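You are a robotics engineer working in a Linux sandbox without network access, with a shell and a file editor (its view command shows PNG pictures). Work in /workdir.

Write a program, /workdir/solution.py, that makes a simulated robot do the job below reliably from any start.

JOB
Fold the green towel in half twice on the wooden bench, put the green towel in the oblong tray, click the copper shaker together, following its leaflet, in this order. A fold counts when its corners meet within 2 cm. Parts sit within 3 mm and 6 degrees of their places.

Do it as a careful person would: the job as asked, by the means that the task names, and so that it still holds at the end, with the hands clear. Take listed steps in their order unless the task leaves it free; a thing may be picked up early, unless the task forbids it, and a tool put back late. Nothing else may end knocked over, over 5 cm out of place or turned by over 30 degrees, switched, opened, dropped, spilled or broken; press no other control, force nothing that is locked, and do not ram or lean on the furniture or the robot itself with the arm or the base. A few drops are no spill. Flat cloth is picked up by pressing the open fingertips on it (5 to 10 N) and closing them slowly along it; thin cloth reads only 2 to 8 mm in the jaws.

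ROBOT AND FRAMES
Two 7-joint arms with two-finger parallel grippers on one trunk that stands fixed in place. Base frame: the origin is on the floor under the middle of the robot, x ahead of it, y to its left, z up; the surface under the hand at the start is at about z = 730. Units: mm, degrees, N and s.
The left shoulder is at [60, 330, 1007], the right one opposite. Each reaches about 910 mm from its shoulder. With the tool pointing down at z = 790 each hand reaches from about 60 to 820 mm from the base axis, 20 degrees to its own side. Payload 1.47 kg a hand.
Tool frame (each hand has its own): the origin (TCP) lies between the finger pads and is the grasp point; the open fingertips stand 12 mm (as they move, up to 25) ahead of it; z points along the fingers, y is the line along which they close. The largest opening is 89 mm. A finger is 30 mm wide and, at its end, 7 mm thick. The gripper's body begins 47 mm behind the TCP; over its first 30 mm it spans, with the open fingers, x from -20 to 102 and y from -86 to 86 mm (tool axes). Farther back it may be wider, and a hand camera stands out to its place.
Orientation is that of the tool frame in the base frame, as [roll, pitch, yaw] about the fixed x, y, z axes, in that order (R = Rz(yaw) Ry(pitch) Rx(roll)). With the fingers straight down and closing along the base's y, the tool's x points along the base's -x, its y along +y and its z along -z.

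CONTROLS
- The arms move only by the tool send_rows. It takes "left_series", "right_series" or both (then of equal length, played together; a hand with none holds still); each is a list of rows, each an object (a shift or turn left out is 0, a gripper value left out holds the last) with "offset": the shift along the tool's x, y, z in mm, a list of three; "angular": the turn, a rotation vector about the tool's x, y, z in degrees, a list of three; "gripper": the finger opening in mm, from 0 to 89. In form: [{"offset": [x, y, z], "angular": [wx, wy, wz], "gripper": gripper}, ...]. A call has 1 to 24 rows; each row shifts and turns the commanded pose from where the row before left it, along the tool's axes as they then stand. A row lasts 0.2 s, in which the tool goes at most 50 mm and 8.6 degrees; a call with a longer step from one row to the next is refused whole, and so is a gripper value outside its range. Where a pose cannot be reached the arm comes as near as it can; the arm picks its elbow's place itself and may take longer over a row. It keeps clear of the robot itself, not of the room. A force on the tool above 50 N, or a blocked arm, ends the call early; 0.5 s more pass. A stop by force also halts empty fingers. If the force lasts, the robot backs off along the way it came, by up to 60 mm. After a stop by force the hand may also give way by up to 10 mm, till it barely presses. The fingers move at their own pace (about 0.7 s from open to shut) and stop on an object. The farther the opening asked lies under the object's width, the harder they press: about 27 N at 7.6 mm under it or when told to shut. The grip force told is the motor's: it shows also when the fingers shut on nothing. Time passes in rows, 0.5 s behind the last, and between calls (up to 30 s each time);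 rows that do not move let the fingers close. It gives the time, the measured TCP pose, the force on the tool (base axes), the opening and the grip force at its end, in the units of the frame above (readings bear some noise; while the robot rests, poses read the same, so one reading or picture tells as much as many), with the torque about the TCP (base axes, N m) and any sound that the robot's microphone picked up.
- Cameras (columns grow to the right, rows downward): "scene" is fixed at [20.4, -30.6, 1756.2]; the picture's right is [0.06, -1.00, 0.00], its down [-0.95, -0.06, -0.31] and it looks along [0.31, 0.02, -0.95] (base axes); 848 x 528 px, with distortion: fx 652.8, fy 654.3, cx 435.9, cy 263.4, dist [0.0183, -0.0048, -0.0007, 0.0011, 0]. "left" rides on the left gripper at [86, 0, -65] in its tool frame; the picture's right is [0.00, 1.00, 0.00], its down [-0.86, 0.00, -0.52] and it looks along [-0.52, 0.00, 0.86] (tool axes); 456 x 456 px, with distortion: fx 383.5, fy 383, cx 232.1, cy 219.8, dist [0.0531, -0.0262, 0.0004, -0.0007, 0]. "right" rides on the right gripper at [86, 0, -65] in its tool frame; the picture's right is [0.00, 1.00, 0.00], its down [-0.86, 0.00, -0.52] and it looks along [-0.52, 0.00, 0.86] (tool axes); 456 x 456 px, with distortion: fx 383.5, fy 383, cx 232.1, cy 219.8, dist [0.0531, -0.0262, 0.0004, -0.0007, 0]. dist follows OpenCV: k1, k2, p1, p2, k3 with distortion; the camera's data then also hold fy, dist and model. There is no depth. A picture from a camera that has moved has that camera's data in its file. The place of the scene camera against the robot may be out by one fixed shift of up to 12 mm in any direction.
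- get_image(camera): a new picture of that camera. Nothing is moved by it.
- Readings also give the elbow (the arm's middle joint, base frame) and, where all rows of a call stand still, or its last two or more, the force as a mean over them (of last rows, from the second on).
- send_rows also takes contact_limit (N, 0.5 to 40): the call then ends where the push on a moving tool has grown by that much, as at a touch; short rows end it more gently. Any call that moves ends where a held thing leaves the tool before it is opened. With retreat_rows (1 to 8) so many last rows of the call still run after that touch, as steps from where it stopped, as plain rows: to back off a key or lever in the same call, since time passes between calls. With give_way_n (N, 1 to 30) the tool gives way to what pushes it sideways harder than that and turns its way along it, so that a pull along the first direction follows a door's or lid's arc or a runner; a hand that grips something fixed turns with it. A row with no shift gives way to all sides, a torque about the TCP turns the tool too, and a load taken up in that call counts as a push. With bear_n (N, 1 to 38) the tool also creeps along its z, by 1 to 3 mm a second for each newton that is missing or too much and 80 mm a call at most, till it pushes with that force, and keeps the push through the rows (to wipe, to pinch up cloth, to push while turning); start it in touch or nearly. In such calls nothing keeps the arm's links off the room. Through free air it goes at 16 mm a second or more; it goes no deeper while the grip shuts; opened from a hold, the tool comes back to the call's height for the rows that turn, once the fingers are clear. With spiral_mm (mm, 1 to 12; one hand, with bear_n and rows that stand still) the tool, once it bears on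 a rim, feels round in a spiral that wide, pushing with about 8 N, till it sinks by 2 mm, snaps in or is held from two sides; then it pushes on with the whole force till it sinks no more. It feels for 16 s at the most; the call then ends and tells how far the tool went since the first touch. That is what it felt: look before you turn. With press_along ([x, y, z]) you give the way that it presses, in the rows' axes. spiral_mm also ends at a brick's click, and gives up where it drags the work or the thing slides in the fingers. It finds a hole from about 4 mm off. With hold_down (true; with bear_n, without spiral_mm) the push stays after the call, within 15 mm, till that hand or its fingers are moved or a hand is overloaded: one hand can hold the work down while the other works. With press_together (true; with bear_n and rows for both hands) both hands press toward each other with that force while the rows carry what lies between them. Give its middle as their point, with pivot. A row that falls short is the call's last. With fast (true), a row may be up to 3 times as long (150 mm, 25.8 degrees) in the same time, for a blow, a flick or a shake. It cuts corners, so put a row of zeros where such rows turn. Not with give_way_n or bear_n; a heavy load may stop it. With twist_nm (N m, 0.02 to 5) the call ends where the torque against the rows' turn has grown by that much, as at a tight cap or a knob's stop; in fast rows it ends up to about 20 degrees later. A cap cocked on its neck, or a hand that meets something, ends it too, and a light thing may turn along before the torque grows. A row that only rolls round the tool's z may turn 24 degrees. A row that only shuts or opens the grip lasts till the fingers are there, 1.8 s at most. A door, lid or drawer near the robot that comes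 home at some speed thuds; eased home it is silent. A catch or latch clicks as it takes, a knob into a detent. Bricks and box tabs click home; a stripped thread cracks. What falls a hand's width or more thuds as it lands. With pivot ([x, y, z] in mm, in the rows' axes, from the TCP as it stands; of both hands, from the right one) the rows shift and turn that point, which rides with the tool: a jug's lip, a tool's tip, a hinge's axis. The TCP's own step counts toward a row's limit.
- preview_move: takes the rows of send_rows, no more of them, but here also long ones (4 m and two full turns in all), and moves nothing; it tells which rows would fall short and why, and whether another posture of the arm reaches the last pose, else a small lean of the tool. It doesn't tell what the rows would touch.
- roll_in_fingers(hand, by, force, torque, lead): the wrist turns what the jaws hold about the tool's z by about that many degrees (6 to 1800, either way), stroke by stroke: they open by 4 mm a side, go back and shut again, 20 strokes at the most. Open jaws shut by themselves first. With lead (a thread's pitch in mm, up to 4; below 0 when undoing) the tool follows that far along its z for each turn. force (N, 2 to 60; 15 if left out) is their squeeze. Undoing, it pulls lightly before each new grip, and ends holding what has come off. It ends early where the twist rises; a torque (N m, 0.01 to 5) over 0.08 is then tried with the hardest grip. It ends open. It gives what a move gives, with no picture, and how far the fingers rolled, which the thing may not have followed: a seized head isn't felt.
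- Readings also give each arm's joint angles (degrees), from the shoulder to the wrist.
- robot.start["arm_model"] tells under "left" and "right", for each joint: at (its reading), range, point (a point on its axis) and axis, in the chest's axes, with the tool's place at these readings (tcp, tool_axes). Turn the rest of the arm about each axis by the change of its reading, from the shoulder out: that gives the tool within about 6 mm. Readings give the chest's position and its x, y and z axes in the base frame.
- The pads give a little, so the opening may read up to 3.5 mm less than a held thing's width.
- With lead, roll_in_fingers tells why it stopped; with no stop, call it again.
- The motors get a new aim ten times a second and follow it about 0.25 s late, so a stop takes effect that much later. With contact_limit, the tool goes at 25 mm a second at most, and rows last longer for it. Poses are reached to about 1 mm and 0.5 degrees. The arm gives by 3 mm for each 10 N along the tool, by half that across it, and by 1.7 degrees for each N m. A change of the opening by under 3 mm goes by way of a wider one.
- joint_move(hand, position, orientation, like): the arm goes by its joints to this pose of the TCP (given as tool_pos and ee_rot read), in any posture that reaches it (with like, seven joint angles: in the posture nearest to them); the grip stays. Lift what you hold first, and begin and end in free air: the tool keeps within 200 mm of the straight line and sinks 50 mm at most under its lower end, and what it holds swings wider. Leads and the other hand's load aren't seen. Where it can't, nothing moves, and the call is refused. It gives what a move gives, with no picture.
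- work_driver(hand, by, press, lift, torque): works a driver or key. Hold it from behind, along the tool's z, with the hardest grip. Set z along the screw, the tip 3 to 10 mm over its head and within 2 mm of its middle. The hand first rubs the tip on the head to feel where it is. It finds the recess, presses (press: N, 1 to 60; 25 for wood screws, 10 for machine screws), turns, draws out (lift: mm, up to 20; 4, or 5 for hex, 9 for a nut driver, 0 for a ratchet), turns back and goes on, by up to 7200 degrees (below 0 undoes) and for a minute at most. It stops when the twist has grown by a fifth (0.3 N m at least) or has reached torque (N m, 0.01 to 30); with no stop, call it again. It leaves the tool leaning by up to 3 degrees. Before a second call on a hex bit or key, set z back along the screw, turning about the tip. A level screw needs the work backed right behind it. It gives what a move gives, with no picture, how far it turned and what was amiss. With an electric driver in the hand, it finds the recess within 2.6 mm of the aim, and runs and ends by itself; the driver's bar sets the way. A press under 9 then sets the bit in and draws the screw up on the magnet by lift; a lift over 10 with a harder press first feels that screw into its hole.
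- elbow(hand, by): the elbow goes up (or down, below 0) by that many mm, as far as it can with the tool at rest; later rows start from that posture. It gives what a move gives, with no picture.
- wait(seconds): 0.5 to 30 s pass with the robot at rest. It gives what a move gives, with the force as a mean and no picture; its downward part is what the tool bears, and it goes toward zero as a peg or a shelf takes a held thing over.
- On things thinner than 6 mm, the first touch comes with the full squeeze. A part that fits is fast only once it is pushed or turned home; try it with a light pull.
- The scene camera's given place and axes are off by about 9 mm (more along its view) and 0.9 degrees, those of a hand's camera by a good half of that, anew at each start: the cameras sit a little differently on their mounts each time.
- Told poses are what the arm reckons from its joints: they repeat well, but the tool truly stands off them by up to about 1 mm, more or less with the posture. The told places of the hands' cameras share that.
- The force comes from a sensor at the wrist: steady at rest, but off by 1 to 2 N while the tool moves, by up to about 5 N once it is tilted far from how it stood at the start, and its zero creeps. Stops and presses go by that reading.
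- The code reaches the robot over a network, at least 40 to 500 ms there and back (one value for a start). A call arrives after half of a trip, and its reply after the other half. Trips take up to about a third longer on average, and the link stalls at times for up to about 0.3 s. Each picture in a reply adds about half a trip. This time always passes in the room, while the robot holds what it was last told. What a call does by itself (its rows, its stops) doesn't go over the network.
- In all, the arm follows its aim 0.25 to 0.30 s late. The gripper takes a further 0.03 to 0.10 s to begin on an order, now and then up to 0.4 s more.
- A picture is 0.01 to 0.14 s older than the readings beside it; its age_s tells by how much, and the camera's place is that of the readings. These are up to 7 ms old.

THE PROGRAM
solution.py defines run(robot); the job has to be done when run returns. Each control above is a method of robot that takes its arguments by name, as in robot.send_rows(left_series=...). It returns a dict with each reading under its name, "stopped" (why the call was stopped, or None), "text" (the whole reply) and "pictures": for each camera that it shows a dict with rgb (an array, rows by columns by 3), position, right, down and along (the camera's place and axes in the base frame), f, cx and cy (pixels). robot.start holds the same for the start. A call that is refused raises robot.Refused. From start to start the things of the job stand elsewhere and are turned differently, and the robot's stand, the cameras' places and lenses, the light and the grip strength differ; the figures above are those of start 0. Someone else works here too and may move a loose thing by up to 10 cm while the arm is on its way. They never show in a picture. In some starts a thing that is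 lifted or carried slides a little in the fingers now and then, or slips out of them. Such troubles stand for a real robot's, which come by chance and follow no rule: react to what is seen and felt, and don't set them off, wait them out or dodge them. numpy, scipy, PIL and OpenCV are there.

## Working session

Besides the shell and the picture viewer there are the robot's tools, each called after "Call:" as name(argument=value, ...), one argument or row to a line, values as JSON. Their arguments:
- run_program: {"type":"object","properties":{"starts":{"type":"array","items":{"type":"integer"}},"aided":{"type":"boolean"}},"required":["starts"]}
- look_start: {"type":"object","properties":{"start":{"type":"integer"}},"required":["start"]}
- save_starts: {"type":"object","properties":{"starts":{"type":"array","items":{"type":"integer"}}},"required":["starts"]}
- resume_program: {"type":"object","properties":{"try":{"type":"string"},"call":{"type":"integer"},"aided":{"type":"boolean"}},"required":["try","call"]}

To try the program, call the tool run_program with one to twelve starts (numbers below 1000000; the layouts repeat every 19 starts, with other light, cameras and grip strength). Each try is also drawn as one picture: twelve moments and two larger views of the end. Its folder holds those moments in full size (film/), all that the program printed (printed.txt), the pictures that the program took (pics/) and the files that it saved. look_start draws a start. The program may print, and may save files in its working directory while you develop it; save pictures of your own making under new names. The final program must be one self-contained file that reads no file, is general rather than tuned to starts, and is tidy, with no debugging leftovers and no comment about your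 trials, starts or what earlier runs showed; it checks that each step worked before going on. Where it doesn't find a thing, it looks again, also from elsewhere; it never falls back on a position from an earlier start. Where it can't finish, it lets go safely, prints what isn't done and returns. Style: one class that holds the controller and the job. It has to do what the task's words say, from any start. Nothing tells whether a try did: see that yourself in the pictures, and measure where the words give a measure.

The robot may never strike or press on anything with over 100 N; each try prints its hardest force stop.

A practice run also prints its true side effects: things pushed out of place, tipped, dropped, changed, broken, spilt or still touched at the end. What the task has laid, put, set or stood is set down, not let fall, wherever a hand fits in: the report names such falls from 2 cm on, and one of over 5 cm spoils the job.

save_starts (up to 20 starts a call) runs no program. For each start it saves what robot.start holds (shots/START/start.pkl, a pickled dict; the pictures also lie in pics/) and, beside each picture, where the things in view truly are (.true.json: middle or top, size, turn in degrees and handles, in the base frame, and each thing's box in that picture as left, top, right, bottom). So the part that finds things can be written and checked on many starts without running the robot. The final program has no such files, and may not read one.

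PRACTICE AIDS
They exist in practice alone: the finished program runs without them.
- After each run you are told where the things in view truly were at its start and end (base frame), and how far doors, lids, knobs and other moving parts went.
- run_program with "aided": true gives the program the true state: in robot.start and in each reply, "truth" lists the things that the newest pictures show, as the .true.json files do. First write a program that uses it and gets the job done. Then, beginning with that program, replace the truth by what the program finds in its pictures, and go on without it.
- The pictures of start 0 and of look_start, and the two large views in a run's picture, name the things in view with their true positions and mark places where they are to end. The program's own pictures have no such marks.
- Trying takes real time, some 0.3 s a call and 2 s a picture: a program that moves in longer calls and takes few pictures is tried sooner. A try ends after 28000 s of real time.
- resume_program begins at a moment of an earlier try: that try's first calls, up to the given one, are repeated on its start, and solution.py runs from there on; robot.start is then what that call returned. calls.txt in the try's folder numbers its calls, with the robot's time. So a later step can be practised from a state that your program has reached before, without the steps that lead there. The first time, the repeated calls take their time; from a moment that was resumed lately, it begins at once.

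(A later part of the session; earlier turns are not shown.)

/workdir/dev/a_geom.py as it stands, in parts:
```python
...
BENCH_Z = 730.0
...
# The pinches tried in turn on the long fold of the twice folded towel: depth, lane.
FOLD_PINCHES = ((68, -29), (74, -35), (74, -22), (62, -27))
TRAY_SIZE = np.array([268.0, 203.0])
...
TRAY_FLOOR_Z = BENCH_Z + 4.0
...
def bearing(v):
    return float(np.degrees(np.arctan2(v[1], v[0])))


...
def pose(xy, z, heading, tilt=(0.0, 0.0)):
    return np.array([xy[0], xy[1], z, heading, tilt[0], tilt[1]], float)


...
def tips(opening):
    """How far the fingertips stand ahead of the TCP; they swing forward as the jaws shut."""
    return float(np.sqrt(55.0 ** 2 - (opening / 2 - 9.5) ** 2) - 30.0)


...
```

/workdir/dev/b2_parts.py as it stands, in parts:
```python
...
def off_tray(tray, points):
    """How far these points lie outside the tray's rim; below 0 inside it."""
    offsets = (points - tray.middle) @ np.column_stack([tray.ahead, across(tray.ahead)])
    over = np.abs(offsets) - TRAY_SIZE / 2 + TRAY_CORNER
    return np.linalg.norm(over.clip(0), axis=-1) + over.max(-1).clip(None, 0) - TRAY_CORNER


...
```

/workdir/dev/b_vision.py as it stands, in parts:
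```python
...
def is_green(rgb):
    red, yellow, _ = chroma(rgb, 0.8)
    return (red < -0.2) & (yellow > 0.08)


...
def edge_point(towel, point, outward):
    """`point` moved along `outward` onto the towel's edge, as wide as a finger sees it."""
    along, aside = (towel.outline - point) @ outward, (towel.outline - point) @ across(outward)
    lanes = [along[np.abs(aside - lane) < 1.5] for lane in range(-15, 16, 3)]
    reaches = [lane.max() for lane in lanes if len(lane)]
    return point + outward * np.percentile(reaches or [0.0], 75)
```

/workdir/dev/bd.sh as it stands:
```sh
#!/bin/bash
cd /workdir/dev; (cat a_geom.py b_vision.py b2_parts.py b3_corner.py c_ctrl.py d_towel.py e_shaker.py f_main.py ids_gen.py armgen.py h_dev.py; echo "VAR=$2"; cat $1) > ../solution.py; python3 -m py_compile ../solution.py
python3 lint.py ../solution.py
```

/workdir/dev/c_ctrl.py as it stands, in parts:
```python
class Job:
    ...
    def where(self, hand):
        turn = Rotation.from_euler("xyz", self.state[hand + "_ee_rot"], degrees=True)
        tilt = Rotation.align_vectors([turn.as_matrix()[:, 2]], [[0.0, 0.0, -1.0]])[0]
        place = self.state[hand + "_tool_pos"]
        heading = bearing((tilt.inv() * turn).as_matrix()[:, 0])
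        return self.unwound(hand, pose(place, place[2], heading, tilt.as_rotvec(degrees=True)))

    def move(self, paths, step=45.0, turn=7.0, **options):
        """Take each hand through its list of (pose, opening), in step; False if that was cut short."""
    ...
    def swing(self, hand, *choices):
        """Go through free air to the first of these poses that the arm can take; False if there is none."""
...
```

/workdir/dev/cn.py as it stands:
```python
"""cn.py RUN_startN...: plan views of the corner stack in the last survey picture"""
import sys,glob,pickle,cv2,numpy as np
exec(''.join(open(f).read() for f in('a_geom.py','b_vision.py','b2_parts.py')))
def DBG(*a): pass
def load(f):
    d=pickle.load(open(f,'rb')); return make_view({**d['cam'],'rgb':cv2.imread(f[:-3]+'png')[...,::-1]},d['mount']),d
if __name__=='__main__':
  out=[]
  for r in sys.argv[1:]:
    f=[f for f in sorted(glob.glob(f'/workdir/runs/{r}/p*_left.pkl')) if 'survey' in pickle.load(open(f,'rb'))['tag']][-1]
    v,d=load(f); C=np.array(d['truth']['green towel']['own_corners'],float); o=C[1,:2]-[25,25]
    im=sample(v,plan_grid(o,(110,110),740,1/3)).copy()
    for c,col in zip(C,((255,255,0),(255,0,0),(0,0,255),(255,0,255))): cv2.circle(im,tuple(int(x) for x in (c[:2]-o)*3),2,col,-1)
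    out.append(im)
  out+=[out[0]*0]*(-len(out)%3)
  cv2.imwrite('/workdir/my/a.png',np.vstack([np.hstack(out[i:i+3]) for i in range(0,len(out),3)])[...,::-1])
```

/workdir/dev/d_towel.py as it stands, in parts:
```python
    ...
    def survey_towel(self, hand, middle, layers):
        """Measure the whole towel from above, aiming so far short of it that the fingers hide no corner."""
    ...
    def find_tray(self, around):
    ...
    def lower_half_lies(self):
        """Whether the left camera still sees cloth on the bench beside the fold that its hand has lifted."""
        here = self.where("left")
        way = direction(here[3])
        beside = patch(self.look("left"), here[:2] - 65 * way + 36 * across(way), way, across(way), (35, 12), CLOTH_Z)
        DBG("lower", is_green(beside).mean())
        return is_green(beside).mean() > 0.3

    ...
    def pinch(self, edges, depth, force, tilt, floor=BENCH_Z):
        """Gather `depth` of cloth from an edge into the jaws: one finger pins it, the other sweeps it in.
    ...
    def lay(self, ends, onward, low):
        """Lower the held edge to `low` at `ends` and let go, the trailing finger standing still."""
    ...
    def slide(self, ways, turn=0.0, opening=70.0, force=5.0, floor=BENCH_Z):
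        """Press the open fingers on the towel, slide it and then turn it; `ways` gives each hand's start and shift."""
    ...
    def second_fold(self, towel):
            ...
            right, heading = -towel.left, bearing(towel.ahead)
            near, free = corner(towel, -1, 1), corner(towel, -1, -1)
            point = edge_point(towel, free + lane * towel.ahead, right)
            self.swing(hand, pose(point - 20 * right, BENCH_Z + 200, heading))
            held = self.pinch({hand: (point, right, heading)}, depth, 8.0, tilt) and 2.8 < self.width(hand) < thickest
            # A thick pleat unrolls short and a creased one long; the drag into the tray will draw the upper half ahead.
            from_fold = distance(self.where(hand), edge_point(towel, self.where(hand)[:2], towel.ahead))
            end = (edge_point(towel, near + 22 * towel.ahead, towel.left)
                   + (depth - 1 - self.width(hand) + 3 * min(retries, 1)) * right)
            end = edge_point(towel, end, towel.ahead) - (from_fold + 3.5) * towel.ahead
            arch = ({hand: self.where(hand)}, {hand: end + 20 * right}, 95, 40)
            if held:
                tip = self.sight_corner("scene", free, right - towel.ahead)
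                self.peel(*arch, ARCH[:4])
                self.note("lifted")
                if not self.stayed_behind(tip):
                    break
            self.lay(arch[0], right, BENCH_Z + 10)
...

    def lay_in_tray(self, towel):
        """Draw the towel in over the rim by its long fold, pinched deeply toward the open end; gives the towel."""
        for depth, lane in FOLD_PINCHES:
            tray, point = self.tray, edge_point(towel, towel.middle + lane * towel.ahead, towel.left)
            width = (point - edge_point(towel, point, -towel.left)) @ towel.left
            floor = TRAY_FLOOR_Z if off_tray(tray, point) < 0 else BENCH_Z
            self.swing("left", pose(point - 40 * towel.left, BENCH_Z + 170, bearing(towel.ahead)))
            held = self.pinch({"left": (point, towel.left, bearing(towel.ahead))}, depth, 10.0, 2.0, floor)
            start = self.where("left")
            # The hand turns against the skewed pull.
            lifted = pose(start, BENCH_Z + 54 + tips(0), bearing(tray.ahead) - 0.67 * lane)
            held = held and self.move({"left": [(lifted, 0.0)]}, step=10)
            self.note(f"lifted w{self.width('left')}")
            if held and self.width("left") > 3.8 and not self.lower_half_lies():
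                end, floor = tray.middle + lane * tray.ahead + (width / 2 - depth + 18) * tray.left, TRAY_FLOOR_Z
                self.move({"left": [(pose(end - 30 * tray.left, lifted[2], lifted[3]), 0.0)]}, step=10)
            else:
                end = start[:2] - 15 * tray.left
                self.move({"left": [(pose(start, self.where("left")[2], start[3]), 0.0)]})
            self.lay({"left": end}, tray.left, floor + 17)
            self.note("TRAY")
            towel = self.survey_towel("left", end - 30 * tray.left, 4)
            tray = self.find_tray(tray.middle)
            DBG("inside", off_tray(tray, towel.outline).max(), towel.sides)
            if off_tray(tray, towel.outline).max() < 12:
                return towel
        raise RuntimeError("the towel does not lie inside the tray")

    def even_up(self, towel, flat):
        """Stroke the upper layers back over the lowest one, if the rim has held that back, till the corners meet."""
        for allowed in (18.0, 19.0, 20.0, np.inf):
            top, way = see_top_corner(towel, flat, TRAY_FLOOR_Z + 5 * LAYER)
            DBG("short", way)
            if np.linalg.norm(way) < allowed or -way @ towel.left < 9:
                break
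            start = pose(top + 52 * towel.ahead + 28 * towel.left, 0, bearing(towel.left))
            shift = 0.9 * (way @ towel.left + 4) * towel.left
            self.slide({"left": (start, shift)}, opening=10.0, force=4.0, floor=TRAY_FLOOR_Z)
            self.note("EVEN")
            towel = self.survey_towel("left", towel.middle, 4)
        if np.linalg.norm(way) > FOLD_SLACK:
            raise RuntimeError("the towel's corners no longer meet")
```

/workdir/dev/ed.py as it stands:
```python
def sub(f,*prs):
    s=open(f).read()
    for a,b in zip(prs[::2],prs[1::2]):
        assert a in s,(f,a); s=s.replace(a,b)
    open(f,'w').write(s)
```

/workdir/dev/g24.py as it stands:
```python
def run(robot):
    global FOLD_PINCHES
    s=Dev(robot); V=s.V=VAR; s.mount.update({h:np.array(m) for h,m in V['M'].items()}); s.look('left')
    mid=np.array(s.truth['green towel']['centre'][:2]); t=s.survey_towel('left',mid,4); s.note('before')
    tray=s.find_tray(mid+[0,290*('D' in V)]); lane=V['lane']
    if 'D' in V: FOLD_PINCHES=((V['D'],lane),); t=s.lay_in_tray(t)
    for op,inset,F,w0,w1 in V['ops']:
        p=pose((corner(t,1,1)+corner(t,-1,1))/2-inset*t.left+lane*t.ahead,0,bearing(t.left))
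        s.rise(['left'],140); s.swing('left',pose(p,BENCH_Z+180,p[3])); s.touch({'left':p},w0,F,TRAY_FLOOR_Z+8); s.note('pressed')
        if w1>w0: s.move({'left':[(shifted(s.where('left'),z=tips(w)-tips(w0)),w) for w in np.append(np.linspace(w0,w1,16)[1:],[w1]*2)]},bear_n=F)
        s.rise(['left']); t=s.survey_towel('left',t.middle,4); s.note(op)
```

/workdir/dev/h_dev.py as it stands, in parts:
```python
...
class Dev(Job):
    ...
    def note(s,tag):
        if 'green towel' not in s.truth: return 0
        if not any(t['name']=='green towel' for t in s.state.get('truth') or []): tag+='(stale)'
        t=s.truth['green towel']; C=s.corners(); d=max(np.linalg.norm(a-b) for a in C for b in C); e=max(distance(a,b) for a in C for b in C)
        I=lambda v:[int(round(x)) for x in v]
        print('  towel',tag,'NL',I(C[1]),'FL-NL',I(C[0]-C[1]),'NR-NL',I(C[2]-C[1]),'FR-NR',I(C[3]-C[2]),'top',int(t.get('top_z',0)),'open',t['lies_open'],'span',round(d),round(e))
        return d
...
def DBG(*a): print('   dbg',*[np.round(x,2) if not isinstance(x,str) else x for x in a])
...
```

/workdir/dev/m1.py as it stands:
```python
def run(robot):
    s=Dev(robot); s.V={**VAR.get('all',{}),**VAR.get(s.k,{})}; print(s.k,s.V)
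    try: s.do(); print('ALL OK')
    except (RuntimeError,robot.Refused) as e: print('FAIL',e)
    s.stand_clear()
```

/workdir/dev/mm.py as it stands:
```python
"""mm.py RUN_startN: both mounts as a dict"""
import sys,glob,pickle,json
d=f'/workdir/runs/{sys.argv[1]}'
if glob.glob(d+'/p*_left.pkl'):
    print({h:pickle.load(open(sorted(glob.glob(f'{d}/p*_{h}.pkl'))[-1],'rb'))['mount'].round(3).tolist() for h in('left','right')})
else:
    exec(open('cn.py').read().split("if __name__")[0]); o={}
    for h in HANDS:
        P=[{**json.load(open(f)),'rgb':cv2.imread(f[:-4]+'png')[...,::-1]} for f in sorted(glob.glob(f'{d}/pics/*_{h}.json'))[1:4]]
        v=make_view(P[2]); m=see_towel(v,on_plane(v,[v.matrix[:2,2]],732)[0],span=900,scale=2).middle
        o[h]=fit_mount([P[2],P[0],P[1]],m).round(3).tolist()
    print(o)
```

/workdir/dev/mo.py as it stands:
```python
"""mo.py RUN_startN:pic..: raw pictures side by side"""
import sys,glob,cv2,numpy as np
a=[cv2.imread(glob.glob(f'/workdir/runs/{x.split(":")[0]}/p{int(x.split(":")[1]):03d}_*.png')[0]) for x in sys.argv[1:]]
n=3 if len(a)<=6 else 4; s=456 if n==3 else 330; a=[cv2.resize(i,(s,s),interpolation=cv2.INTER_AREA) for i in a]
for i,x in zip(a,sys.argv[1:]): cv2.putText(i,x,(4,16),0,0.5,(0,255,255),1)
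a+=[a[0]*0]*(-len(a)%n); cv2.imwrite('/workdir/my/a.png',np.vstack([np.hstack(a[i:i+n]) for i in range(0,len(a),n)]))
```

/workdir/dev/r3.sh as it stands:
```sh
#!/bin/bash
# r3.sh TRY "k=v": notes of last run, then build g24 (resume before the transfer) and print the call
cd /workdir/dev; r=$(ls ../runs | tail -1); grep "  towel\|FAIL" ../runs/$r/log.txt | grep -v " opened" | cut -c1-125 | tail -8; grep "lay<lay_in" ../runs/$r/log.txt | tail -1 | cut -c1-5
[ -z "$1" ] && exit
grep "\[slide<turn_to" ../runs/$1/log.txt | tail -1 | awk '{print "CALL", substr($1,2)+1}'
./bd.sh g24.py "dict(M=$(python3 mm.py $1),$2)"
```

```bash
cd /workdir/dev; ./r3.sh; python3 mo.py 099_start94:5 099_start94:7 099_start94:4 100_start87:5 100_start87:7 100_start87:4; python3 -c "
import cv2;a=cv2.imread('/workdir/my/a.png');cv2.imwrite('/workdir/my/a.png',cv2.resize(a,None,fx=.7,fy=.7,interpolation=cv2.INTER_AREA))"
```

```text
  towel before NL [376, 63, 731] FL-NL [-2, -7, 2] NR-NL [1, -7, 9] FR-NR [-6, -7, -6] top 751 open 0.27 span 15 15
  towel pinched w[10.1] NL [380, 64, 731] FL-NL [-3, -7, 2] NR-NL [2, -12, 8] FR-NR [-7, -2, -5] top 769 open 0.22 span 15 15
  towel lifted w8.0 NL [378, 75, 731] FL-NL [-2, -7, 1] NR-NL [3, -12, 5] FR-NR [-8, -3, -2] top 813 open 0.19 span 16 16
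  towel down NL [376, 350, 735] FL-NL [-5, 2, 3] NR-NL [1, 0, 8] FR-NR [-8, -2, -3] top 787 open 0.21 span 9 8
  towel TRAY NL [376, 350, 735] FL-NL [-5, 2, 2] NR-NL [0, 0, 8] FR-NR [-7, -2, -4] top 776 open 0.23 span 8 7
  towel pressed NL [376, 350, 735] FL-NL [-5, 1, 2] NR-NL [0, -1, 8] FR-NR [-7, -2, -4] top 760 open 0.24 span 9 8
  towel pat NL [376, 350, 735] FL-NL [-5, 1, 2] NR-NL [0, -1, 8] FR-NR [-7, -2, -4] top 761 open 0.25 span 9 8
#16 [
```

View /workdir/my/a.png

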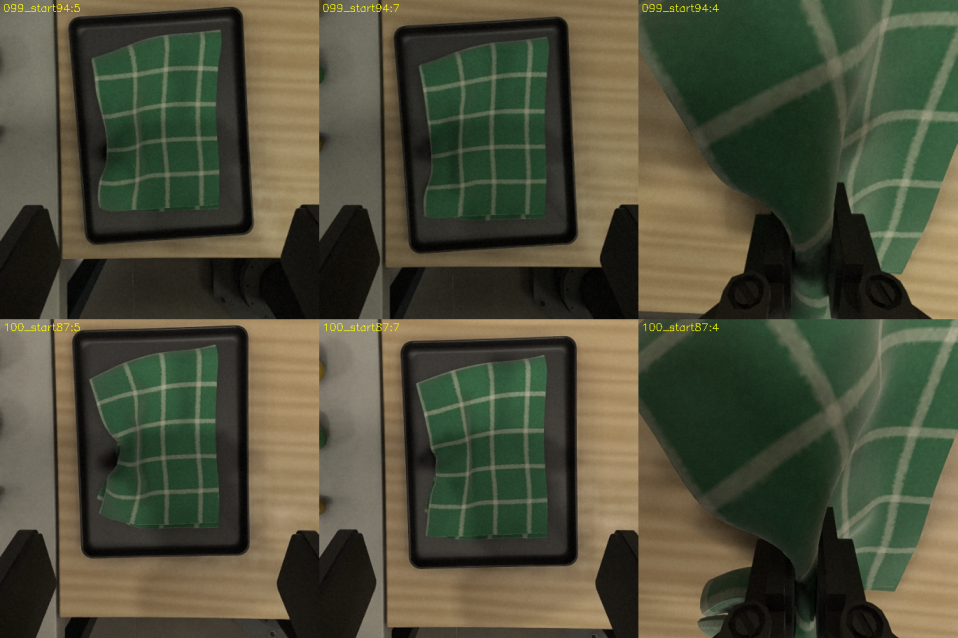

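```bash
cd /workdir/dev; grep -h "dbg lower" ../runs/099_*/log.txt ../runs/100_*/log.txt; ./bd.sh g24.py "dict(M=$(python3 mm.py 090_start69),D=68,lane=-5,ops=[('pat',20,7,30,30)])"; grep "\[slide<lay_in" ../runs/087_start25/log.txt | tail -1 | cut -c1-40
```

```text
   dbg lower 0.0
   dbg lower 0.29
#88 [slide<lay_in_tray] B t=205.2 l [373
```

Call:
resume_program(
  try="090_start69",
  call=105,
  aided=true,
)

```text
start 69: the program ran to its end; ended at 283 s after 29 calls; force stops 0; side effects: none; picture: runs/101_start69/film.png
truly, at the start (base frame, mm): green towel middle [628.0, -33.0, 731.0], its own corners [[782.0, 183.0, 731.0], [483.0, 182.0, 731.0], [481.0, -240.0, 731.0], [780.0, -237.0, 737.0]], 100% lying open; wooden bench top [699.0, -301.0, 730.0], turned 90.0 degrees; tray top [627.0, 312.0, 734.0], turned -92.0 degrees; shaker boot middle [593.0, -330.0, 739.0], turned -48.0 degrees; shaker tin middle [471.0, -272.0, 774.0], turned -22.0 degrees; strainer middle [492.0, -374.0, 737.0], turned 16.0 degrees; shaker dome middle [708.0, -354.0, 751.0], turned 151.0 degrees; shaker cap middle [629.0, -421.0, 739.0], turned -102.0 degrees; blue box right front ear middle [463.0, -554.0, 731.0], turned to -0.0 degrees (shut 90.0, open 0.0); blue box inner wall middle [578.0, -501.0, 731.0], turned to 0.0 degrees (shut 90.0, open 0.0); blue box wall top middle [578.0, -528.0, 731.0], turned to -0.0 degrees (shut 90.0, open 0.0); oblong tray middle [627.0, 312.0, 740.0], turned -92.0 degrees; blue box front wall middle [578.0, -555.0, 731.0], turned to -0.0 degrees (shut 90.0, open 0.0); blue box right side middle [463.0, -666.0, 731.0], turned to 0.0 degrees (shut 90.0, open 0.0)
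truly, at the end (base frame, mm): green towel middle [634.0, 309.0, 742.0], its own corners [[535.0, 244.0, 736.0], [541.0, 246.0, 735.0], [526.0, 258.0, 743.0], [519.0, 258.0, 735.0]], 25% lying open; wooden bench top [699.0, -301.0, 730.0], turned 90.0 degrees; tray top [627.0, 312.0, 734.0], turned -92.0 degrees; shaker boot middle [593.0, -330.0, 739.0], turned -48.0 degrees; shaker tin middle [471.0, -272.0, 774.0], turned -22.0 degrees; strainer middle [492.0, -374.0, 737.0], turned 16.0 degrees; shaker dome middle [708.0, -354.0, 751.0], turned 151.0 degrees; shaker cap middle [629.0, -421.0, 739.0], turned -102.0 degrees; oblong tray middle [627.0, 312.0, 740.0], turned -92.0 degrees; ring handle middle [555.0, 530.0, 760.0], turned 90.0 degrees; green shot cup middle [640.0, 530.0, 758.0], turned 90.0 degrees; yellow shot cup middle [720.0, 530.0, 758.0], turned 90.0 degrees; blue box right front ear middle [463.0, -554.0, 731.0], turned to -0.0 degrees (shut 90.0, open 0.0); blue shot cup middle [640.0, 605.0, 758.0], turned 90.0 degrees; cover ring middle [555.0, 605.0, 736.0], turned 90.0 degrees; red shot cup middle [720.0, 605.0, 758.0], turned 90.0 degrees
truly, parts that move: blue box right front ear turns from 90 (shut) to 0 (open) degrees: -0 at the start, -0 to -0 on the way, -0 at the end; blue box inner wall turns from 90 (shut) to 0 (open) degrees: 0 at the start, 0 to 0 on the way, 0 at the end; blue box wall top turns from 90 (shut) to 0 (open) degrees: -0 at the start, -0 to -0 on the way, -0 at the end; blue box front wall turns from 90 (shut) to 0 (open) degrees: -0 at the start, -0 to -0 on the way, -0 at the end; blue box right side turns from 90 (shut) to 0 (open) degrees: 0 at the start, 0 to 0 on the way, 0 at the end; blue box left front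 ear turns from 90 (shut) to 0 (open) degrees: -0 at the start, -0 to -0 on the way, -0 at the end
```

```bash
cd /workdir/dev; ./r3.sh; ./bd.sh g24.py "dict(M=$(python3 mm.py 087_start25),D=68,lane=-5,ops=[('pat',20,7,30,30)])"
```

```text
  towel before NL [520, -41, 731] FL-NL [-2, -4, 2] NR-NL [-3, -2, 12] FR-NR [-12, 1, -11] top 751 open 0.28 span 16 15
  towel pinched w[7.9] NL [522, -36, 731] FL-NL [-3, -5, 2] NR-NL [-4, -5, 13] FR-NR [-12, 4, -11] top 773 open 0.21 span 17 
  towel lifted w6.0 NL [525, -35, 731] FL-NL [-3, -4, 1] NR-NL [-6, 0, 5] FR-NR [-11, 4, -5] top 815 open 0.2 span 17 17
  towel down NL [541, 246, 735] FL-NL [-4, -1, 2] NR-NL [-11, 13, 9] FR-NR [-8, -1, -9] top 789 open 0.21 span 22 22
  towel TRAY NL [541, 246, 735] FL-NL [-4, -2, 2] NR-NL [-12, 13, 10] FR-NR [-8, -1, -10] top 781 open 0.24 span 23 23
  towel pressed NL [541, 246, 735] FL-NL [-6, -2, 1] NR-NL [-15, 12, 8] FR-NR [-7, 0, -8] top 764 open 0.24 span 25 25
  towel pat NL [541, 246, 735] FL-NL [-6, -2, 1] NR-NL [-15, 12, 8] FR-NR [-7, 0, -8] top 768 open 0.25 span 25 25
#16 [
```

Call:
resume_program(
  try="087_start25",
  call=90,
  aided=true,
)

```text
start 25: the program ran to its end; ended at 264 s after 28 calls; force stops 0; side effects: none; picture: runs/102_start25/film.png
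truly, at the start (base frame, mm): green towel middle [421.0, 38.0, 731.0], its own corners [[579.0, 252.0, 731.0], [279.0, 256.0, 731.0], [270.0, -167.0, 731.0], [569.0, -170.0, 732.0]], 100% lying open; wooden bench top [499.0, -251.0, 730.0], turned 90.0 degrees; tray top [390.0, 373.0, 734.0], turned -92.0 degrees; shaker boot middle [387.0, -353.0, 739.0], turned 180.0 degrees; shaker tin middle [287.0, -370.0, 774.0], turned 55.0 degrees; strainer middle [227.0, -257.0, 737.0], turned 58.0 degrees; shaker dome middle [480.0, -324.0, 751.0], turned -130.0 degrees; shaker cap middle [328.0, -254.0, 739.0], turned 73.0 degrees; blue box inner wall middle [378.0, -451.0, 731.0], turned to 0.0 degrees (shut 90.0, open 0.0); blue box wall top middle [378.0, -478.0, 731.0], turned to -0.0 degrees (shut 90.0, open 0.0); blue box front wall middle [378.0, -505.0, 731.0], turned to -0.0 degrees (shut 90.0, open 0.0); blue box left front ear middle [494.0, -504.0, 731.0], turned to -0.0 degrees (shut 90.0, open 0.0); brandy middle [562.0, -430.0, 739.0], turned -90.0 degrees; blue box middle [378.0, -616.0, 731.0], turned -180.0 degrees; curacao middle [562.0, -535.0, 739.0], turned -90.0 degrees; blue box left side middle [494.0, -616.0, 731.0], turned to 0.0 degrees (shut 90.0, open 0.0)
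truly, at the end (base frame, mm): green towel middle [391.0, 377.0, 740.0], its own corners [[280.0, 321.0, 735.0], [293.0, 313.0, 735.0], [282.0, 337.0, 746.0], [276.0, 331.0, 736.0]], 26% lying open; wooden bench top [499.0, -251.0, 730.0], turned 90.0 degrees; tray top [390.0, 374.0, 734.0], turned -92.0 degrees; shaker boot middle [387.0, -353.0, 739.0], turned 180.0 degrees; shaker tin middle [287.0, -370.0, 774.0], turned 55.0 degrees; strainer middle [227.0, -257.0, 737.0], turned 58.0 degrees; shaker dome middle [480.0, -324.0, 751.0], turned -130.0 degrees; shaker cap middle [328.0, -254.0, 739.0], turned 73.0 degrees; oblong tray middle [390.0, 374.0, 740.0], turned -92.0 degrees; ring handle middle [355.0, 580.0, 760.0], turned 90.0 degrees; green shot cup middle [440.0, 580.0, 758.0], turned 90.0 degrees; blue box right front ear middle [263.0, -504.0, 731.0], turned to -0.0 degrees (shut 90.0, open 0.0); blue box wall top middle [378.0, -478.0, 731.0], turned to -0.0 degrees (shut 90.0, open 0.0); blue box inner wall middle [378.0, -451.0, 731.0], turned to 0.0 degrees (shut 90.0, open 0.0); blue box front wall middle [378.0, -505.0, 731.0], turned to -0.0 degrees (shut 90.0, open 0.0); yellow shot cup middle [520.0, 580.0, 758.0], turned 90.0 degrees
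truly, parts that move: blue box inner wall turns from 90 (shut) to 0 (open) degrees: 0 at the start, 0 to 0 on the way, 0 at the end; blue box wall top turns from 90 (shut) to 0 (open) degrees: -0 at the start, -0 to -0 on the way, -0 at the end; blue box front wall turns from 90 (shut) to 0 (open) degrees: -0 at the start, -0 to -0 on the way, -0 at the end; blue box left front ear turns from 90 (shut) to 0 (open) degrees: -0 at the start, -0 to -0 on the way, -0 at the end; blue box left side turns from 90 (shut) to 0 (open) degrees: 0 at the start, 0 to 0 on the way, 0 at the end; blue box right front ear turns from 90 (shut) to 0 (open) degrees: -0 at the start, -0 to -0 on the way, -0 at the end
```

```bash
cd /workdir/dev; ./r3.sh; grep -H "dbg lower" ../runs/10[12]_*/log.txt
```

```text
  towel before NL [275, 24, 731] FL-NL [-2, -13, 0] NR-NL [-4, 3, 11] FR-NR [-7, -9, -10] top 752 open 0.27 span 20 16
  towel pinched w[7.6] NL [276, 25, 731] FL-NL [-2, -15, 0] NR-NL [-2, -1, 12] FR-NR [-8, -6, -10] top 779 open 0.22 span 18 
  towel lifted w6.5 NL [272, 42, 731] FL-NL [-4, -12, 0] NR-NL [-1, 3, 5] FR-NR [-8, -8, -3] top 825 open 0.19 span 16 15
  towel down NL [293, 312, 735] FL-NL [-9, 10, 1] NR-NL [-6, 25, 9] FR-NR [-6, -8, -7] top 798 open 0.21 span 27 26
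  towel TRAY NL [293, 312, 735] FL-NL [-9, 9, 1] NR-NL [-6, 25, 12] FR-NR [-6, -7, -10] top 769 open 0.25 span 28 26
  towel pressed NL [293, 312, 735] FL-NL [-13, 9, 0] NR-NL [-11, 25, 11] FR-NR [-6, -6, -10] top 762 open 0.26 span 29 27
  towel pat NL [293, 313, 735] FL-NL [-13, 8, 0] NR-NL [-11, 24, 11] FR-NR [-6, -6, -10] top 764 open 0.26 span 29 26
#15 [
../runs/101_start69/log.txt:   dbg lower 0.2
../runs/102_start25/log.txt:   dbg lower 0.14
```

```bash
cd /workdir/dev; python3 - <<'P'
from ed import sub
s=open('d_towel.py').read()
a=s.index('    def lay_in_tray'); b=s.index('    def even_up')
s=s[:a]+'''    def lay_in_tray(self, towel):
        """Draw the towel in over the rim by a deep pinch of its long fold, and pat that down; gives the towel."""
        for depth, lane in FOLD_PINCHES:
            tray, point = self.tray, edge_point(towel, towel.middle + lane * towel.ahead, towel.left)
            width = (point - edge_point(towel, point, -towel.left)) @ towel.left
            floor = TRAY_FLOOR_Z if off_tray(tray, point) < 0 else BENCH_Z
            self.swing("left", pose(point - 40 * towel.left, BENCH_Z + 170, bearing(towel.ahead)))
            held = self.pinch({"left": (point, towel.left, bearing(towel.ahead))}, depth, 10.0, 2.0, floor)
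            lifted = pose(self.where("left"), BENCH_Z + 54 + tips(0), bearing(tray.ahead) + 3)
            held = held and self.move({"left": [(lifted, 0.0)]}, step=10)
            self.note(f"lifted w{self.width('left')}")
            if held and self.width("left") > 3.8 and not self.lower_half_lies():
                end = tray.middle + lane * tray.ahead + (width / 2 - depth + 18) * tray.left
                self.move({"left": [(pose(end - 30 * tray.left, lifted[2], lifted[3]), 0.0)]}, step=10)
                self.lay({"left": end}, tray.left, TRAY_FLOOR_Z + 17)
                self.note("TRAY")
                hump = pose(end + (depth - 42) * tray.left, 0, bearing(tray.left))
                self.slide({"left": (hump, np.zeros(2))}, opening=35.0, force=6.0, floor=TRAY_FLOOR_Z + 3)
                self.note("EVENpat")
            else:
                end = lifted[:2] - 15 * tray.left
                self.lay({"left": end}, tray.left, floor + 17)
                self.note("TRAY")
            towel = self.survey_towel("left", end - 30 * tray.left, 4)
            tray = self.find_tray(tray.middle)
            DBG("inside", off_tray(tray, towel.outline).max(), towel.sides)
            if off_tray(tray, towel.outline).max() < 12:
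                return towel
        raise RuntimeError("the towel does not lie inside the tray")

'''+s[b:]
open('d_towel.py','w').write(s)
sub('d_towel.py','return is_green(beside).mean() > 0.3','return is_green(beside).mean() > 0.6','(depth - 1 - self.width(hand) +','(depth + 1 - self.width(hand) +','(from_fold + 3.5)','(from_fold + 4)')
sub('a_geom.py','((68, -29), (74, -35), (74, -22), (62, -27))','((68, -5), (74, -14), (74, 2), (62, -8))')
P
./bd.sh m1.py "{'all':dict(shaker=0)}"; python3 mock.py 13 035 | tail -2 | cut -c1-200
```

```text
mock calls 143
```

Call:
run_program(
  starts=[98,99,100,101,102,103,104,105,106,107,108,109],
  aided=true,
)

```text
start 98: the program ran to its end; ended at 234 s after 120 calls; force stops 0; side effects: none; picture: runs/103_start98/film.png
truly, at the start (base frame, mm): green towel middle [616.0, -54.0, 731.0], its own corners [[773.0, 161.0, 731.0], [473.0, 163.0, 731.0], [466.0, -259.0, 731.0], [765.0, -261.0, 732.0]], 100% lying open; wooden bench top [699.0, -351.0, 730.0], turned 90.0 degrees; shaker boot middle [608.0, -368.0, 739.0], turned -37.0 degrees; shaker tin middle [679.0, -459.0, 774.0], turned 104.0 degrees; strainer middle [471.0, -418.0, 737.0], turned 136.0 degrees; shaker dome middle [703.0, -372.0, 751.0], turned 80.0 degrees; shaker cap middle [550.0, -462.0, 739.0], turned 114.0 degrees; blue box right front ear middle [462.0, -604.0, 731.0], turned to -0.0 degrees (shut 90.0, open 0.0); blue box inner wall middle [578.0, -551.0, 731.0], turned to 0.0 degrees (shut 90.0, open 0.0); blue box wall top middle [578.0, -578.0, 731.0], turned to -0.0 degrees (shut 90.0, open 0.0); blue box front wall middle [578.0, -606.0, 731.0], turned to -0.0 degrees (shut 90.0, open 0.0)
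truly, at the end (base frame, mm): green towel middle [646.0, 276.0, 742.0], its own corners [[541.0, 213.0, 737.0], [547.0, 215.0, 735.0], [548.0, 213.0, 743.0], [541.0, 211.0, 738.0]], 25% lying open; wooden bench top [699.0, -351.0, 730.0], turned 90.0 degrees; tray top [644.0, 275.0, 734.0], turned -91.0 degrees; shaker boot middle [608.0, -368.0, 739.0], turned -37.0 degrees; shaker tin middle [679.0, -459.0, 774.0], turned 104.0 degrees; strainer middle [471.0, -418.0, 737.0], turned 136.0 degrees; shaker dome middle [703.0, -372.0, 751.0], turned 80.0 degrees; shaker cap middle [550.0, -462.0, 739.0], turned 114.0 degrees; blue box right front ear middle [462.0, -604.0, 731.0], turned to -0.0 degrees (shut 90.0, open 0.0); ring handle middle [555.0, 480.0, 760.0], turned 90.0 degrees; cover ring middle [555.0, 555.0, 736.0], turned 90.0 degrees; blue box inner wall middle [578.0, -551.0, 731.0], turned to 0.0 degrees (shut 90.0, open 0.0); foot collar middle [555.0, 630.0, 745.0], turned 90.0 degrees; blue box right side middle [462.0, -716.0, 731.0], turned to 0.0 degrees (shut 90.0, open 0.0); blue box wall top middle [578.0, -578.0, 731.0], turned to -0.0 degrees (shut 90.0, open 0.0); blue box front wall middle [578.0, -606.0, 731.0], turned to -0.0 degrees (shut 90.0, open 0.0)
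truly, parts that move: blue box right front ear turns from 90 (shut) to 0 (open) degrees: -0 at the start, -0 to -0 on the way, -0 at the end; blue box inner wall turns from 90 (shut) to 0 (open) degrees: 0 at the start, 0 to 0 on the way, 0 at the end; blue box wall top turns from 90 (shut) to 0 (open) degrees: -0 at the start, -0 to -0 on the way, -0 at the end; blue box front wall turns from 90 (shut) to 0 (open) degrees: -0 at the start, -0 to -0 on the way, -0 at the end; blue box right side turns from 90 (shut) to 0 (open) degrees: 0 at the start, 0 to 0 on the way, 0 at the end; blue box left front ear turns from 90 (shut) to 0 (open) degrees: -0 at the start, -0 to -0 on the way, -0 at the end

start 99: the program ran to its end; ended at 242 s after 130 calls; force stops 0; side effects: none; picture: runs/103_start99/film.png
truly, at the start (base frame, mm): green towel middle [455.0, 29.0, 731.0], its own corners [[613.0, 244.0, 731.0], [312.0, 247.0, 731.0], [304.0, -176.0, 731.0], [604.0, -179.0, 732.0]], 100% lying open; wooden bench top [549.0, -251.0, 730.0], turned 90.0 degrees; shaker boot middle [462.0, -243.0, 739.0], turned 174.0 degrees; shaker tin middle [525.0, -385.0, 774.0], turned 73.0 degrees; strainer middle [342.0, -294.0, 737.0], turned 156.0 degrees; shaker dome middle [570.0, -266.0, 751.0], turned 119.0 degrees; shaker cap middle [361.0, -215.0, 739.0], turned -96.0 degrees; blue box inner wall middle [428.0, -451.0, 731.0], turned to 0.0 degrees (shut 90.0, open 0.0); blue box wall top middle [428.0, -478.0, 731.0], turned to -0.0 degrees (shut 90.0, open 0.0); blue box front wall middle [428.0, -505.0, 731.0], turned to -0.0 degrees (shut 90.0, open 0.0); brandy middle [612.0, -430.0, 739.0], turned -90.0 degrees; blue box left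 front ear middle [544.0, -504.0, 731.0], turned to -0.0 degrees (shut 90.0, open 0.0); blue box right front ear middle [313.0, -504.0, 731.0], turned to -0.0 degrees (shut 90.0, open 0.0); shaker leaflet middle [737.0, -161.0, 863.0], turned -89.0 degrees; curacao middle [612.0, -535.0, 739.0], turned -90.0 degrees; oblong tray middle [427.0, 360.0, 740.0], turned -93.0 degrees
truly, at the end (base frame, mm): green towel middle [427.0, 364.0, 740.0], its own corners [[322.0, 304.0, 737.0], [327.0, 306.0, 735.0], [324.0, 302.0, 744.0], [316.0, 303.0, 738.0]], 25% lying open; wooden bench top [549.0, -251.0, 730.0], turned 90.0 degrees; tray top [427.0, 362.0, 734.0], turned -93.0 degrees; shaker boot middle [462.0, -243.0, 739.0], turned 174.0 degrees; shaker tin middle [525.0, -385.0, 774.0], turned 73.0 degrees; strainer middle [342.0, -294.0, 737.0], turned 156.0 degrees; shaker dome middle [570.0, -266.0, 751.0], turned 119.0 degrees; shaker cap middle [361.0, -215.0, 739.0], turned -96.0 degrees; blue box right front ear middle [313.0, -504.0, 731.0], turned to -0.0 degrees (shut 90.0, open 0.0); ring handle middle [405.0, 580.0, 760.0], turned 90.0 degrees; blue box wall top middle [428.0, -478.0, 731.0], turned to -0.0 degrees (shut 90.0, open 0.0); blue box inner wall middle [428.0, -451.0, 731.0], turned to 0.0 degrees (shut 90.0, open 0.0); blue box front wall middle [428.0, -505.0, 731.0], turned to -0.0 degrees (shut 90.0, open 0.0); blue box right side middle [313.0, -616.0, 731.0], turned to 0.0 degrees (shut 90.0, open 0.0); oblong tray middle [427.0, 362.0, 740.0], turned -93.0 degrees; green shot cup middle [490.0, 580.0, 758.0], turned 90.0 degrees
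truly, parts that move: blue box inner wall turns from 90 (shut) to 0 (open) degrees: 0 at the start, 0 to 0 on the way, 0 at the end; blue box wall top turns from 90 (shut) to 0 (open) degrees: -0 at the start, -0 to -0 on the way, -0 at the end; blue box front wall turns from 90 (shut) to 0 (open) degrees: -0 at the start, -0 to -0 on the way, -0 at the end; blue box left front ear turns from 90 (shut) to 0 (open) degrees: -0 at the start, -0 to -0 on the way, -0 at the end; blue box right front ear turns from 90 (shut) to 0 (open) degrees: -0 at the start, -0 to -0 on the way, -0 at the end; blue box right side turns from 90 (shut) to 0 (open) degrees: 0 at the start, 0 to 0 on the way, 0 at the end; blue box right back ear turns from 90 (shut) to 0 (open) degrees: 0 at the start, 0 to 0 on the way, 0 at the end; blue box left side turns from 90 (shut) to 0 (open) degrees: 0 at the start, 0 to 0 on the way, 0 at the end

start 100: the program ran to its end; ended at 226 s after 115 calls; force stops 0; side effects: none; picture: runs/103_start100/film.png
truly, at the start (base frame, mm): green towel middle [517.0, 37.0, 731.0], its own corners [[670.0, 255.0, 731.0], [370.0, 252.0, 731.0], [370.0, -171.0, 731.0], [670.0, -168.0, 732.0]], 100% lying open; wooden bench top [599.0, -251.0, 730.0], turned 90.0 degrees; tray top [504.0, 363.0, 734.0], turned -89.0 degrees; shaker boot middle [503.0, -258.0, 739.0], turned 57.0 degrees; shaker tin middle [540.0, -371.0, 774.0], turned 102.0 degrees; strainer middle [405.0, -259.0, 737.0], turned -152.0 degrees; shaker dome middle [603.0, -280.0, 751.0], turned 75.0 degrees; shaker cap middle [369.0, -358.0, 739.0], turned -136.0 degrees; blue box inner wall middle [478.0, -451.0, 731.0], turned to 0.0 degrees (shut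 90.0, open 0.0); blue box wall top middle [478.0, -478.0, 731.0], turned to -0.0 degrees (shut 90.0, open 0.0); blue box front wall middle [478.0, -505.0, 731.0], turned to -0.0 degrees (shut 90.0, open 0.0); blue box right front ear middle [363.0, -504.0, 731.0], turned to -0.0 degrees (shut 90.0, open 0.0); brandy middle [662.0, -429.0, 739.0], turned -90.0 degrees; blue box left front ear middle [594.0, -504.0, 731.0], turned to -0.0 degrees (shut 90.0, open 0.0); shaker leaflet middle [783.0, -135.0, 863.0], turned -86.0 degrees; curacao middle [662.0, -534.0, 739.0], turned -90.0 degrees
truly, at the end (base frame, mm): green towel middle [508.0, 367.0, 741.0], its own corners [[408.0, 300.0, 737.0], [410.0, 300.0, 735.0], [411.0, 297.0, 742.0], [404.0, 297.0, 739.0]], 24% lying open; wooden bench top [599.0, -251.0, 730.0], turned 90.0 degrees; tray top [504.0, 363.0, 734.0], turned -89.0 degrees; shaker boot middle [503.0, -258.0, 739.0], turned 57.0 degrees; shaker tin middle [540.0, -371.0, 774.0], turned 102.0 degrees; strainer middle [405.0, -259.0, 737.0], turned -152.0 degrees; shaker dome middle [603.0, -280.0, 751.0], turned 75.0 degrees; shaker cap middle [369.0, -358.0, 739.0], turned -136.0 degrees; blue box right front ear middle [363.0, -504.0, 731.0], turned to -0.0 degrees (shut 90.0, open 0.0); ring handle middle [455.0, 580.0, 760.0], turned 90.0 degrees; blue box right side middle [363.0, -616.0, 731.0], turned to 0.0 degrees (shut 90.0, open 0.0); blue box wall top middle [478.0, -478.0, 731.0], turned to -0.0 degrees (shut 90.0, open 0.0); blue box inner wall middle [478.0, -451.0, 731.0], turned to 0.0 degrees (shut 90.0, open 0.0); blue box front wall middle [478.0, -505.0, 731.0], turned to -0.0 degrees (shut 90.0, open 0.0); oblong tray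 middle [504.0, 363.0, 740.0], turned -89.0 degrees; blue box middle [478.0, -616.0, 731.0], turned -180.0 degrees
truly, parts that move: blue box inner wall turns from 90 (shut) to 0 (open) degrees: 0 at the start, 0 to 0 on the way, 0 at the end; blue box wall top turns from 90 (shut) to 0 (open) degrees: -0 at the start, -0 to -0 on the way, -0 at the end; blue box front wall turns from 90 (shut) to 0 (open) degrees: -0 at the start, -0 to -0 on the way, -0 at the end; blue box right front ear turns from 90 (shut) to 0 (open) degrees: -0 at the start, -0 to -0 on the way, -0 at the end; blue box left front ear turns from 90 (shut) to 0 (open) degrees: -0 at the start, -0 to -0 on the way, -0 at the end; blue box right side turns from 90 (shut) to 0 (open) degrees: 0 at the start, 0 to 0 on the way, 0 at the end; blue box right back ear turns from 90 (shut) to 0 (open) degrees: 0 at the start, 0 to 0 on the way, 0 at the end; blue box back wall turns from 90 (shut) to 0 (open) degrees: -0 at the start, -0 to -0 on the way, -0 at the end

start 101: the program ran to its end; ended at 252 s after 119 calls; force stops 0; side effects: none; picture: runs/103_start101/film.png
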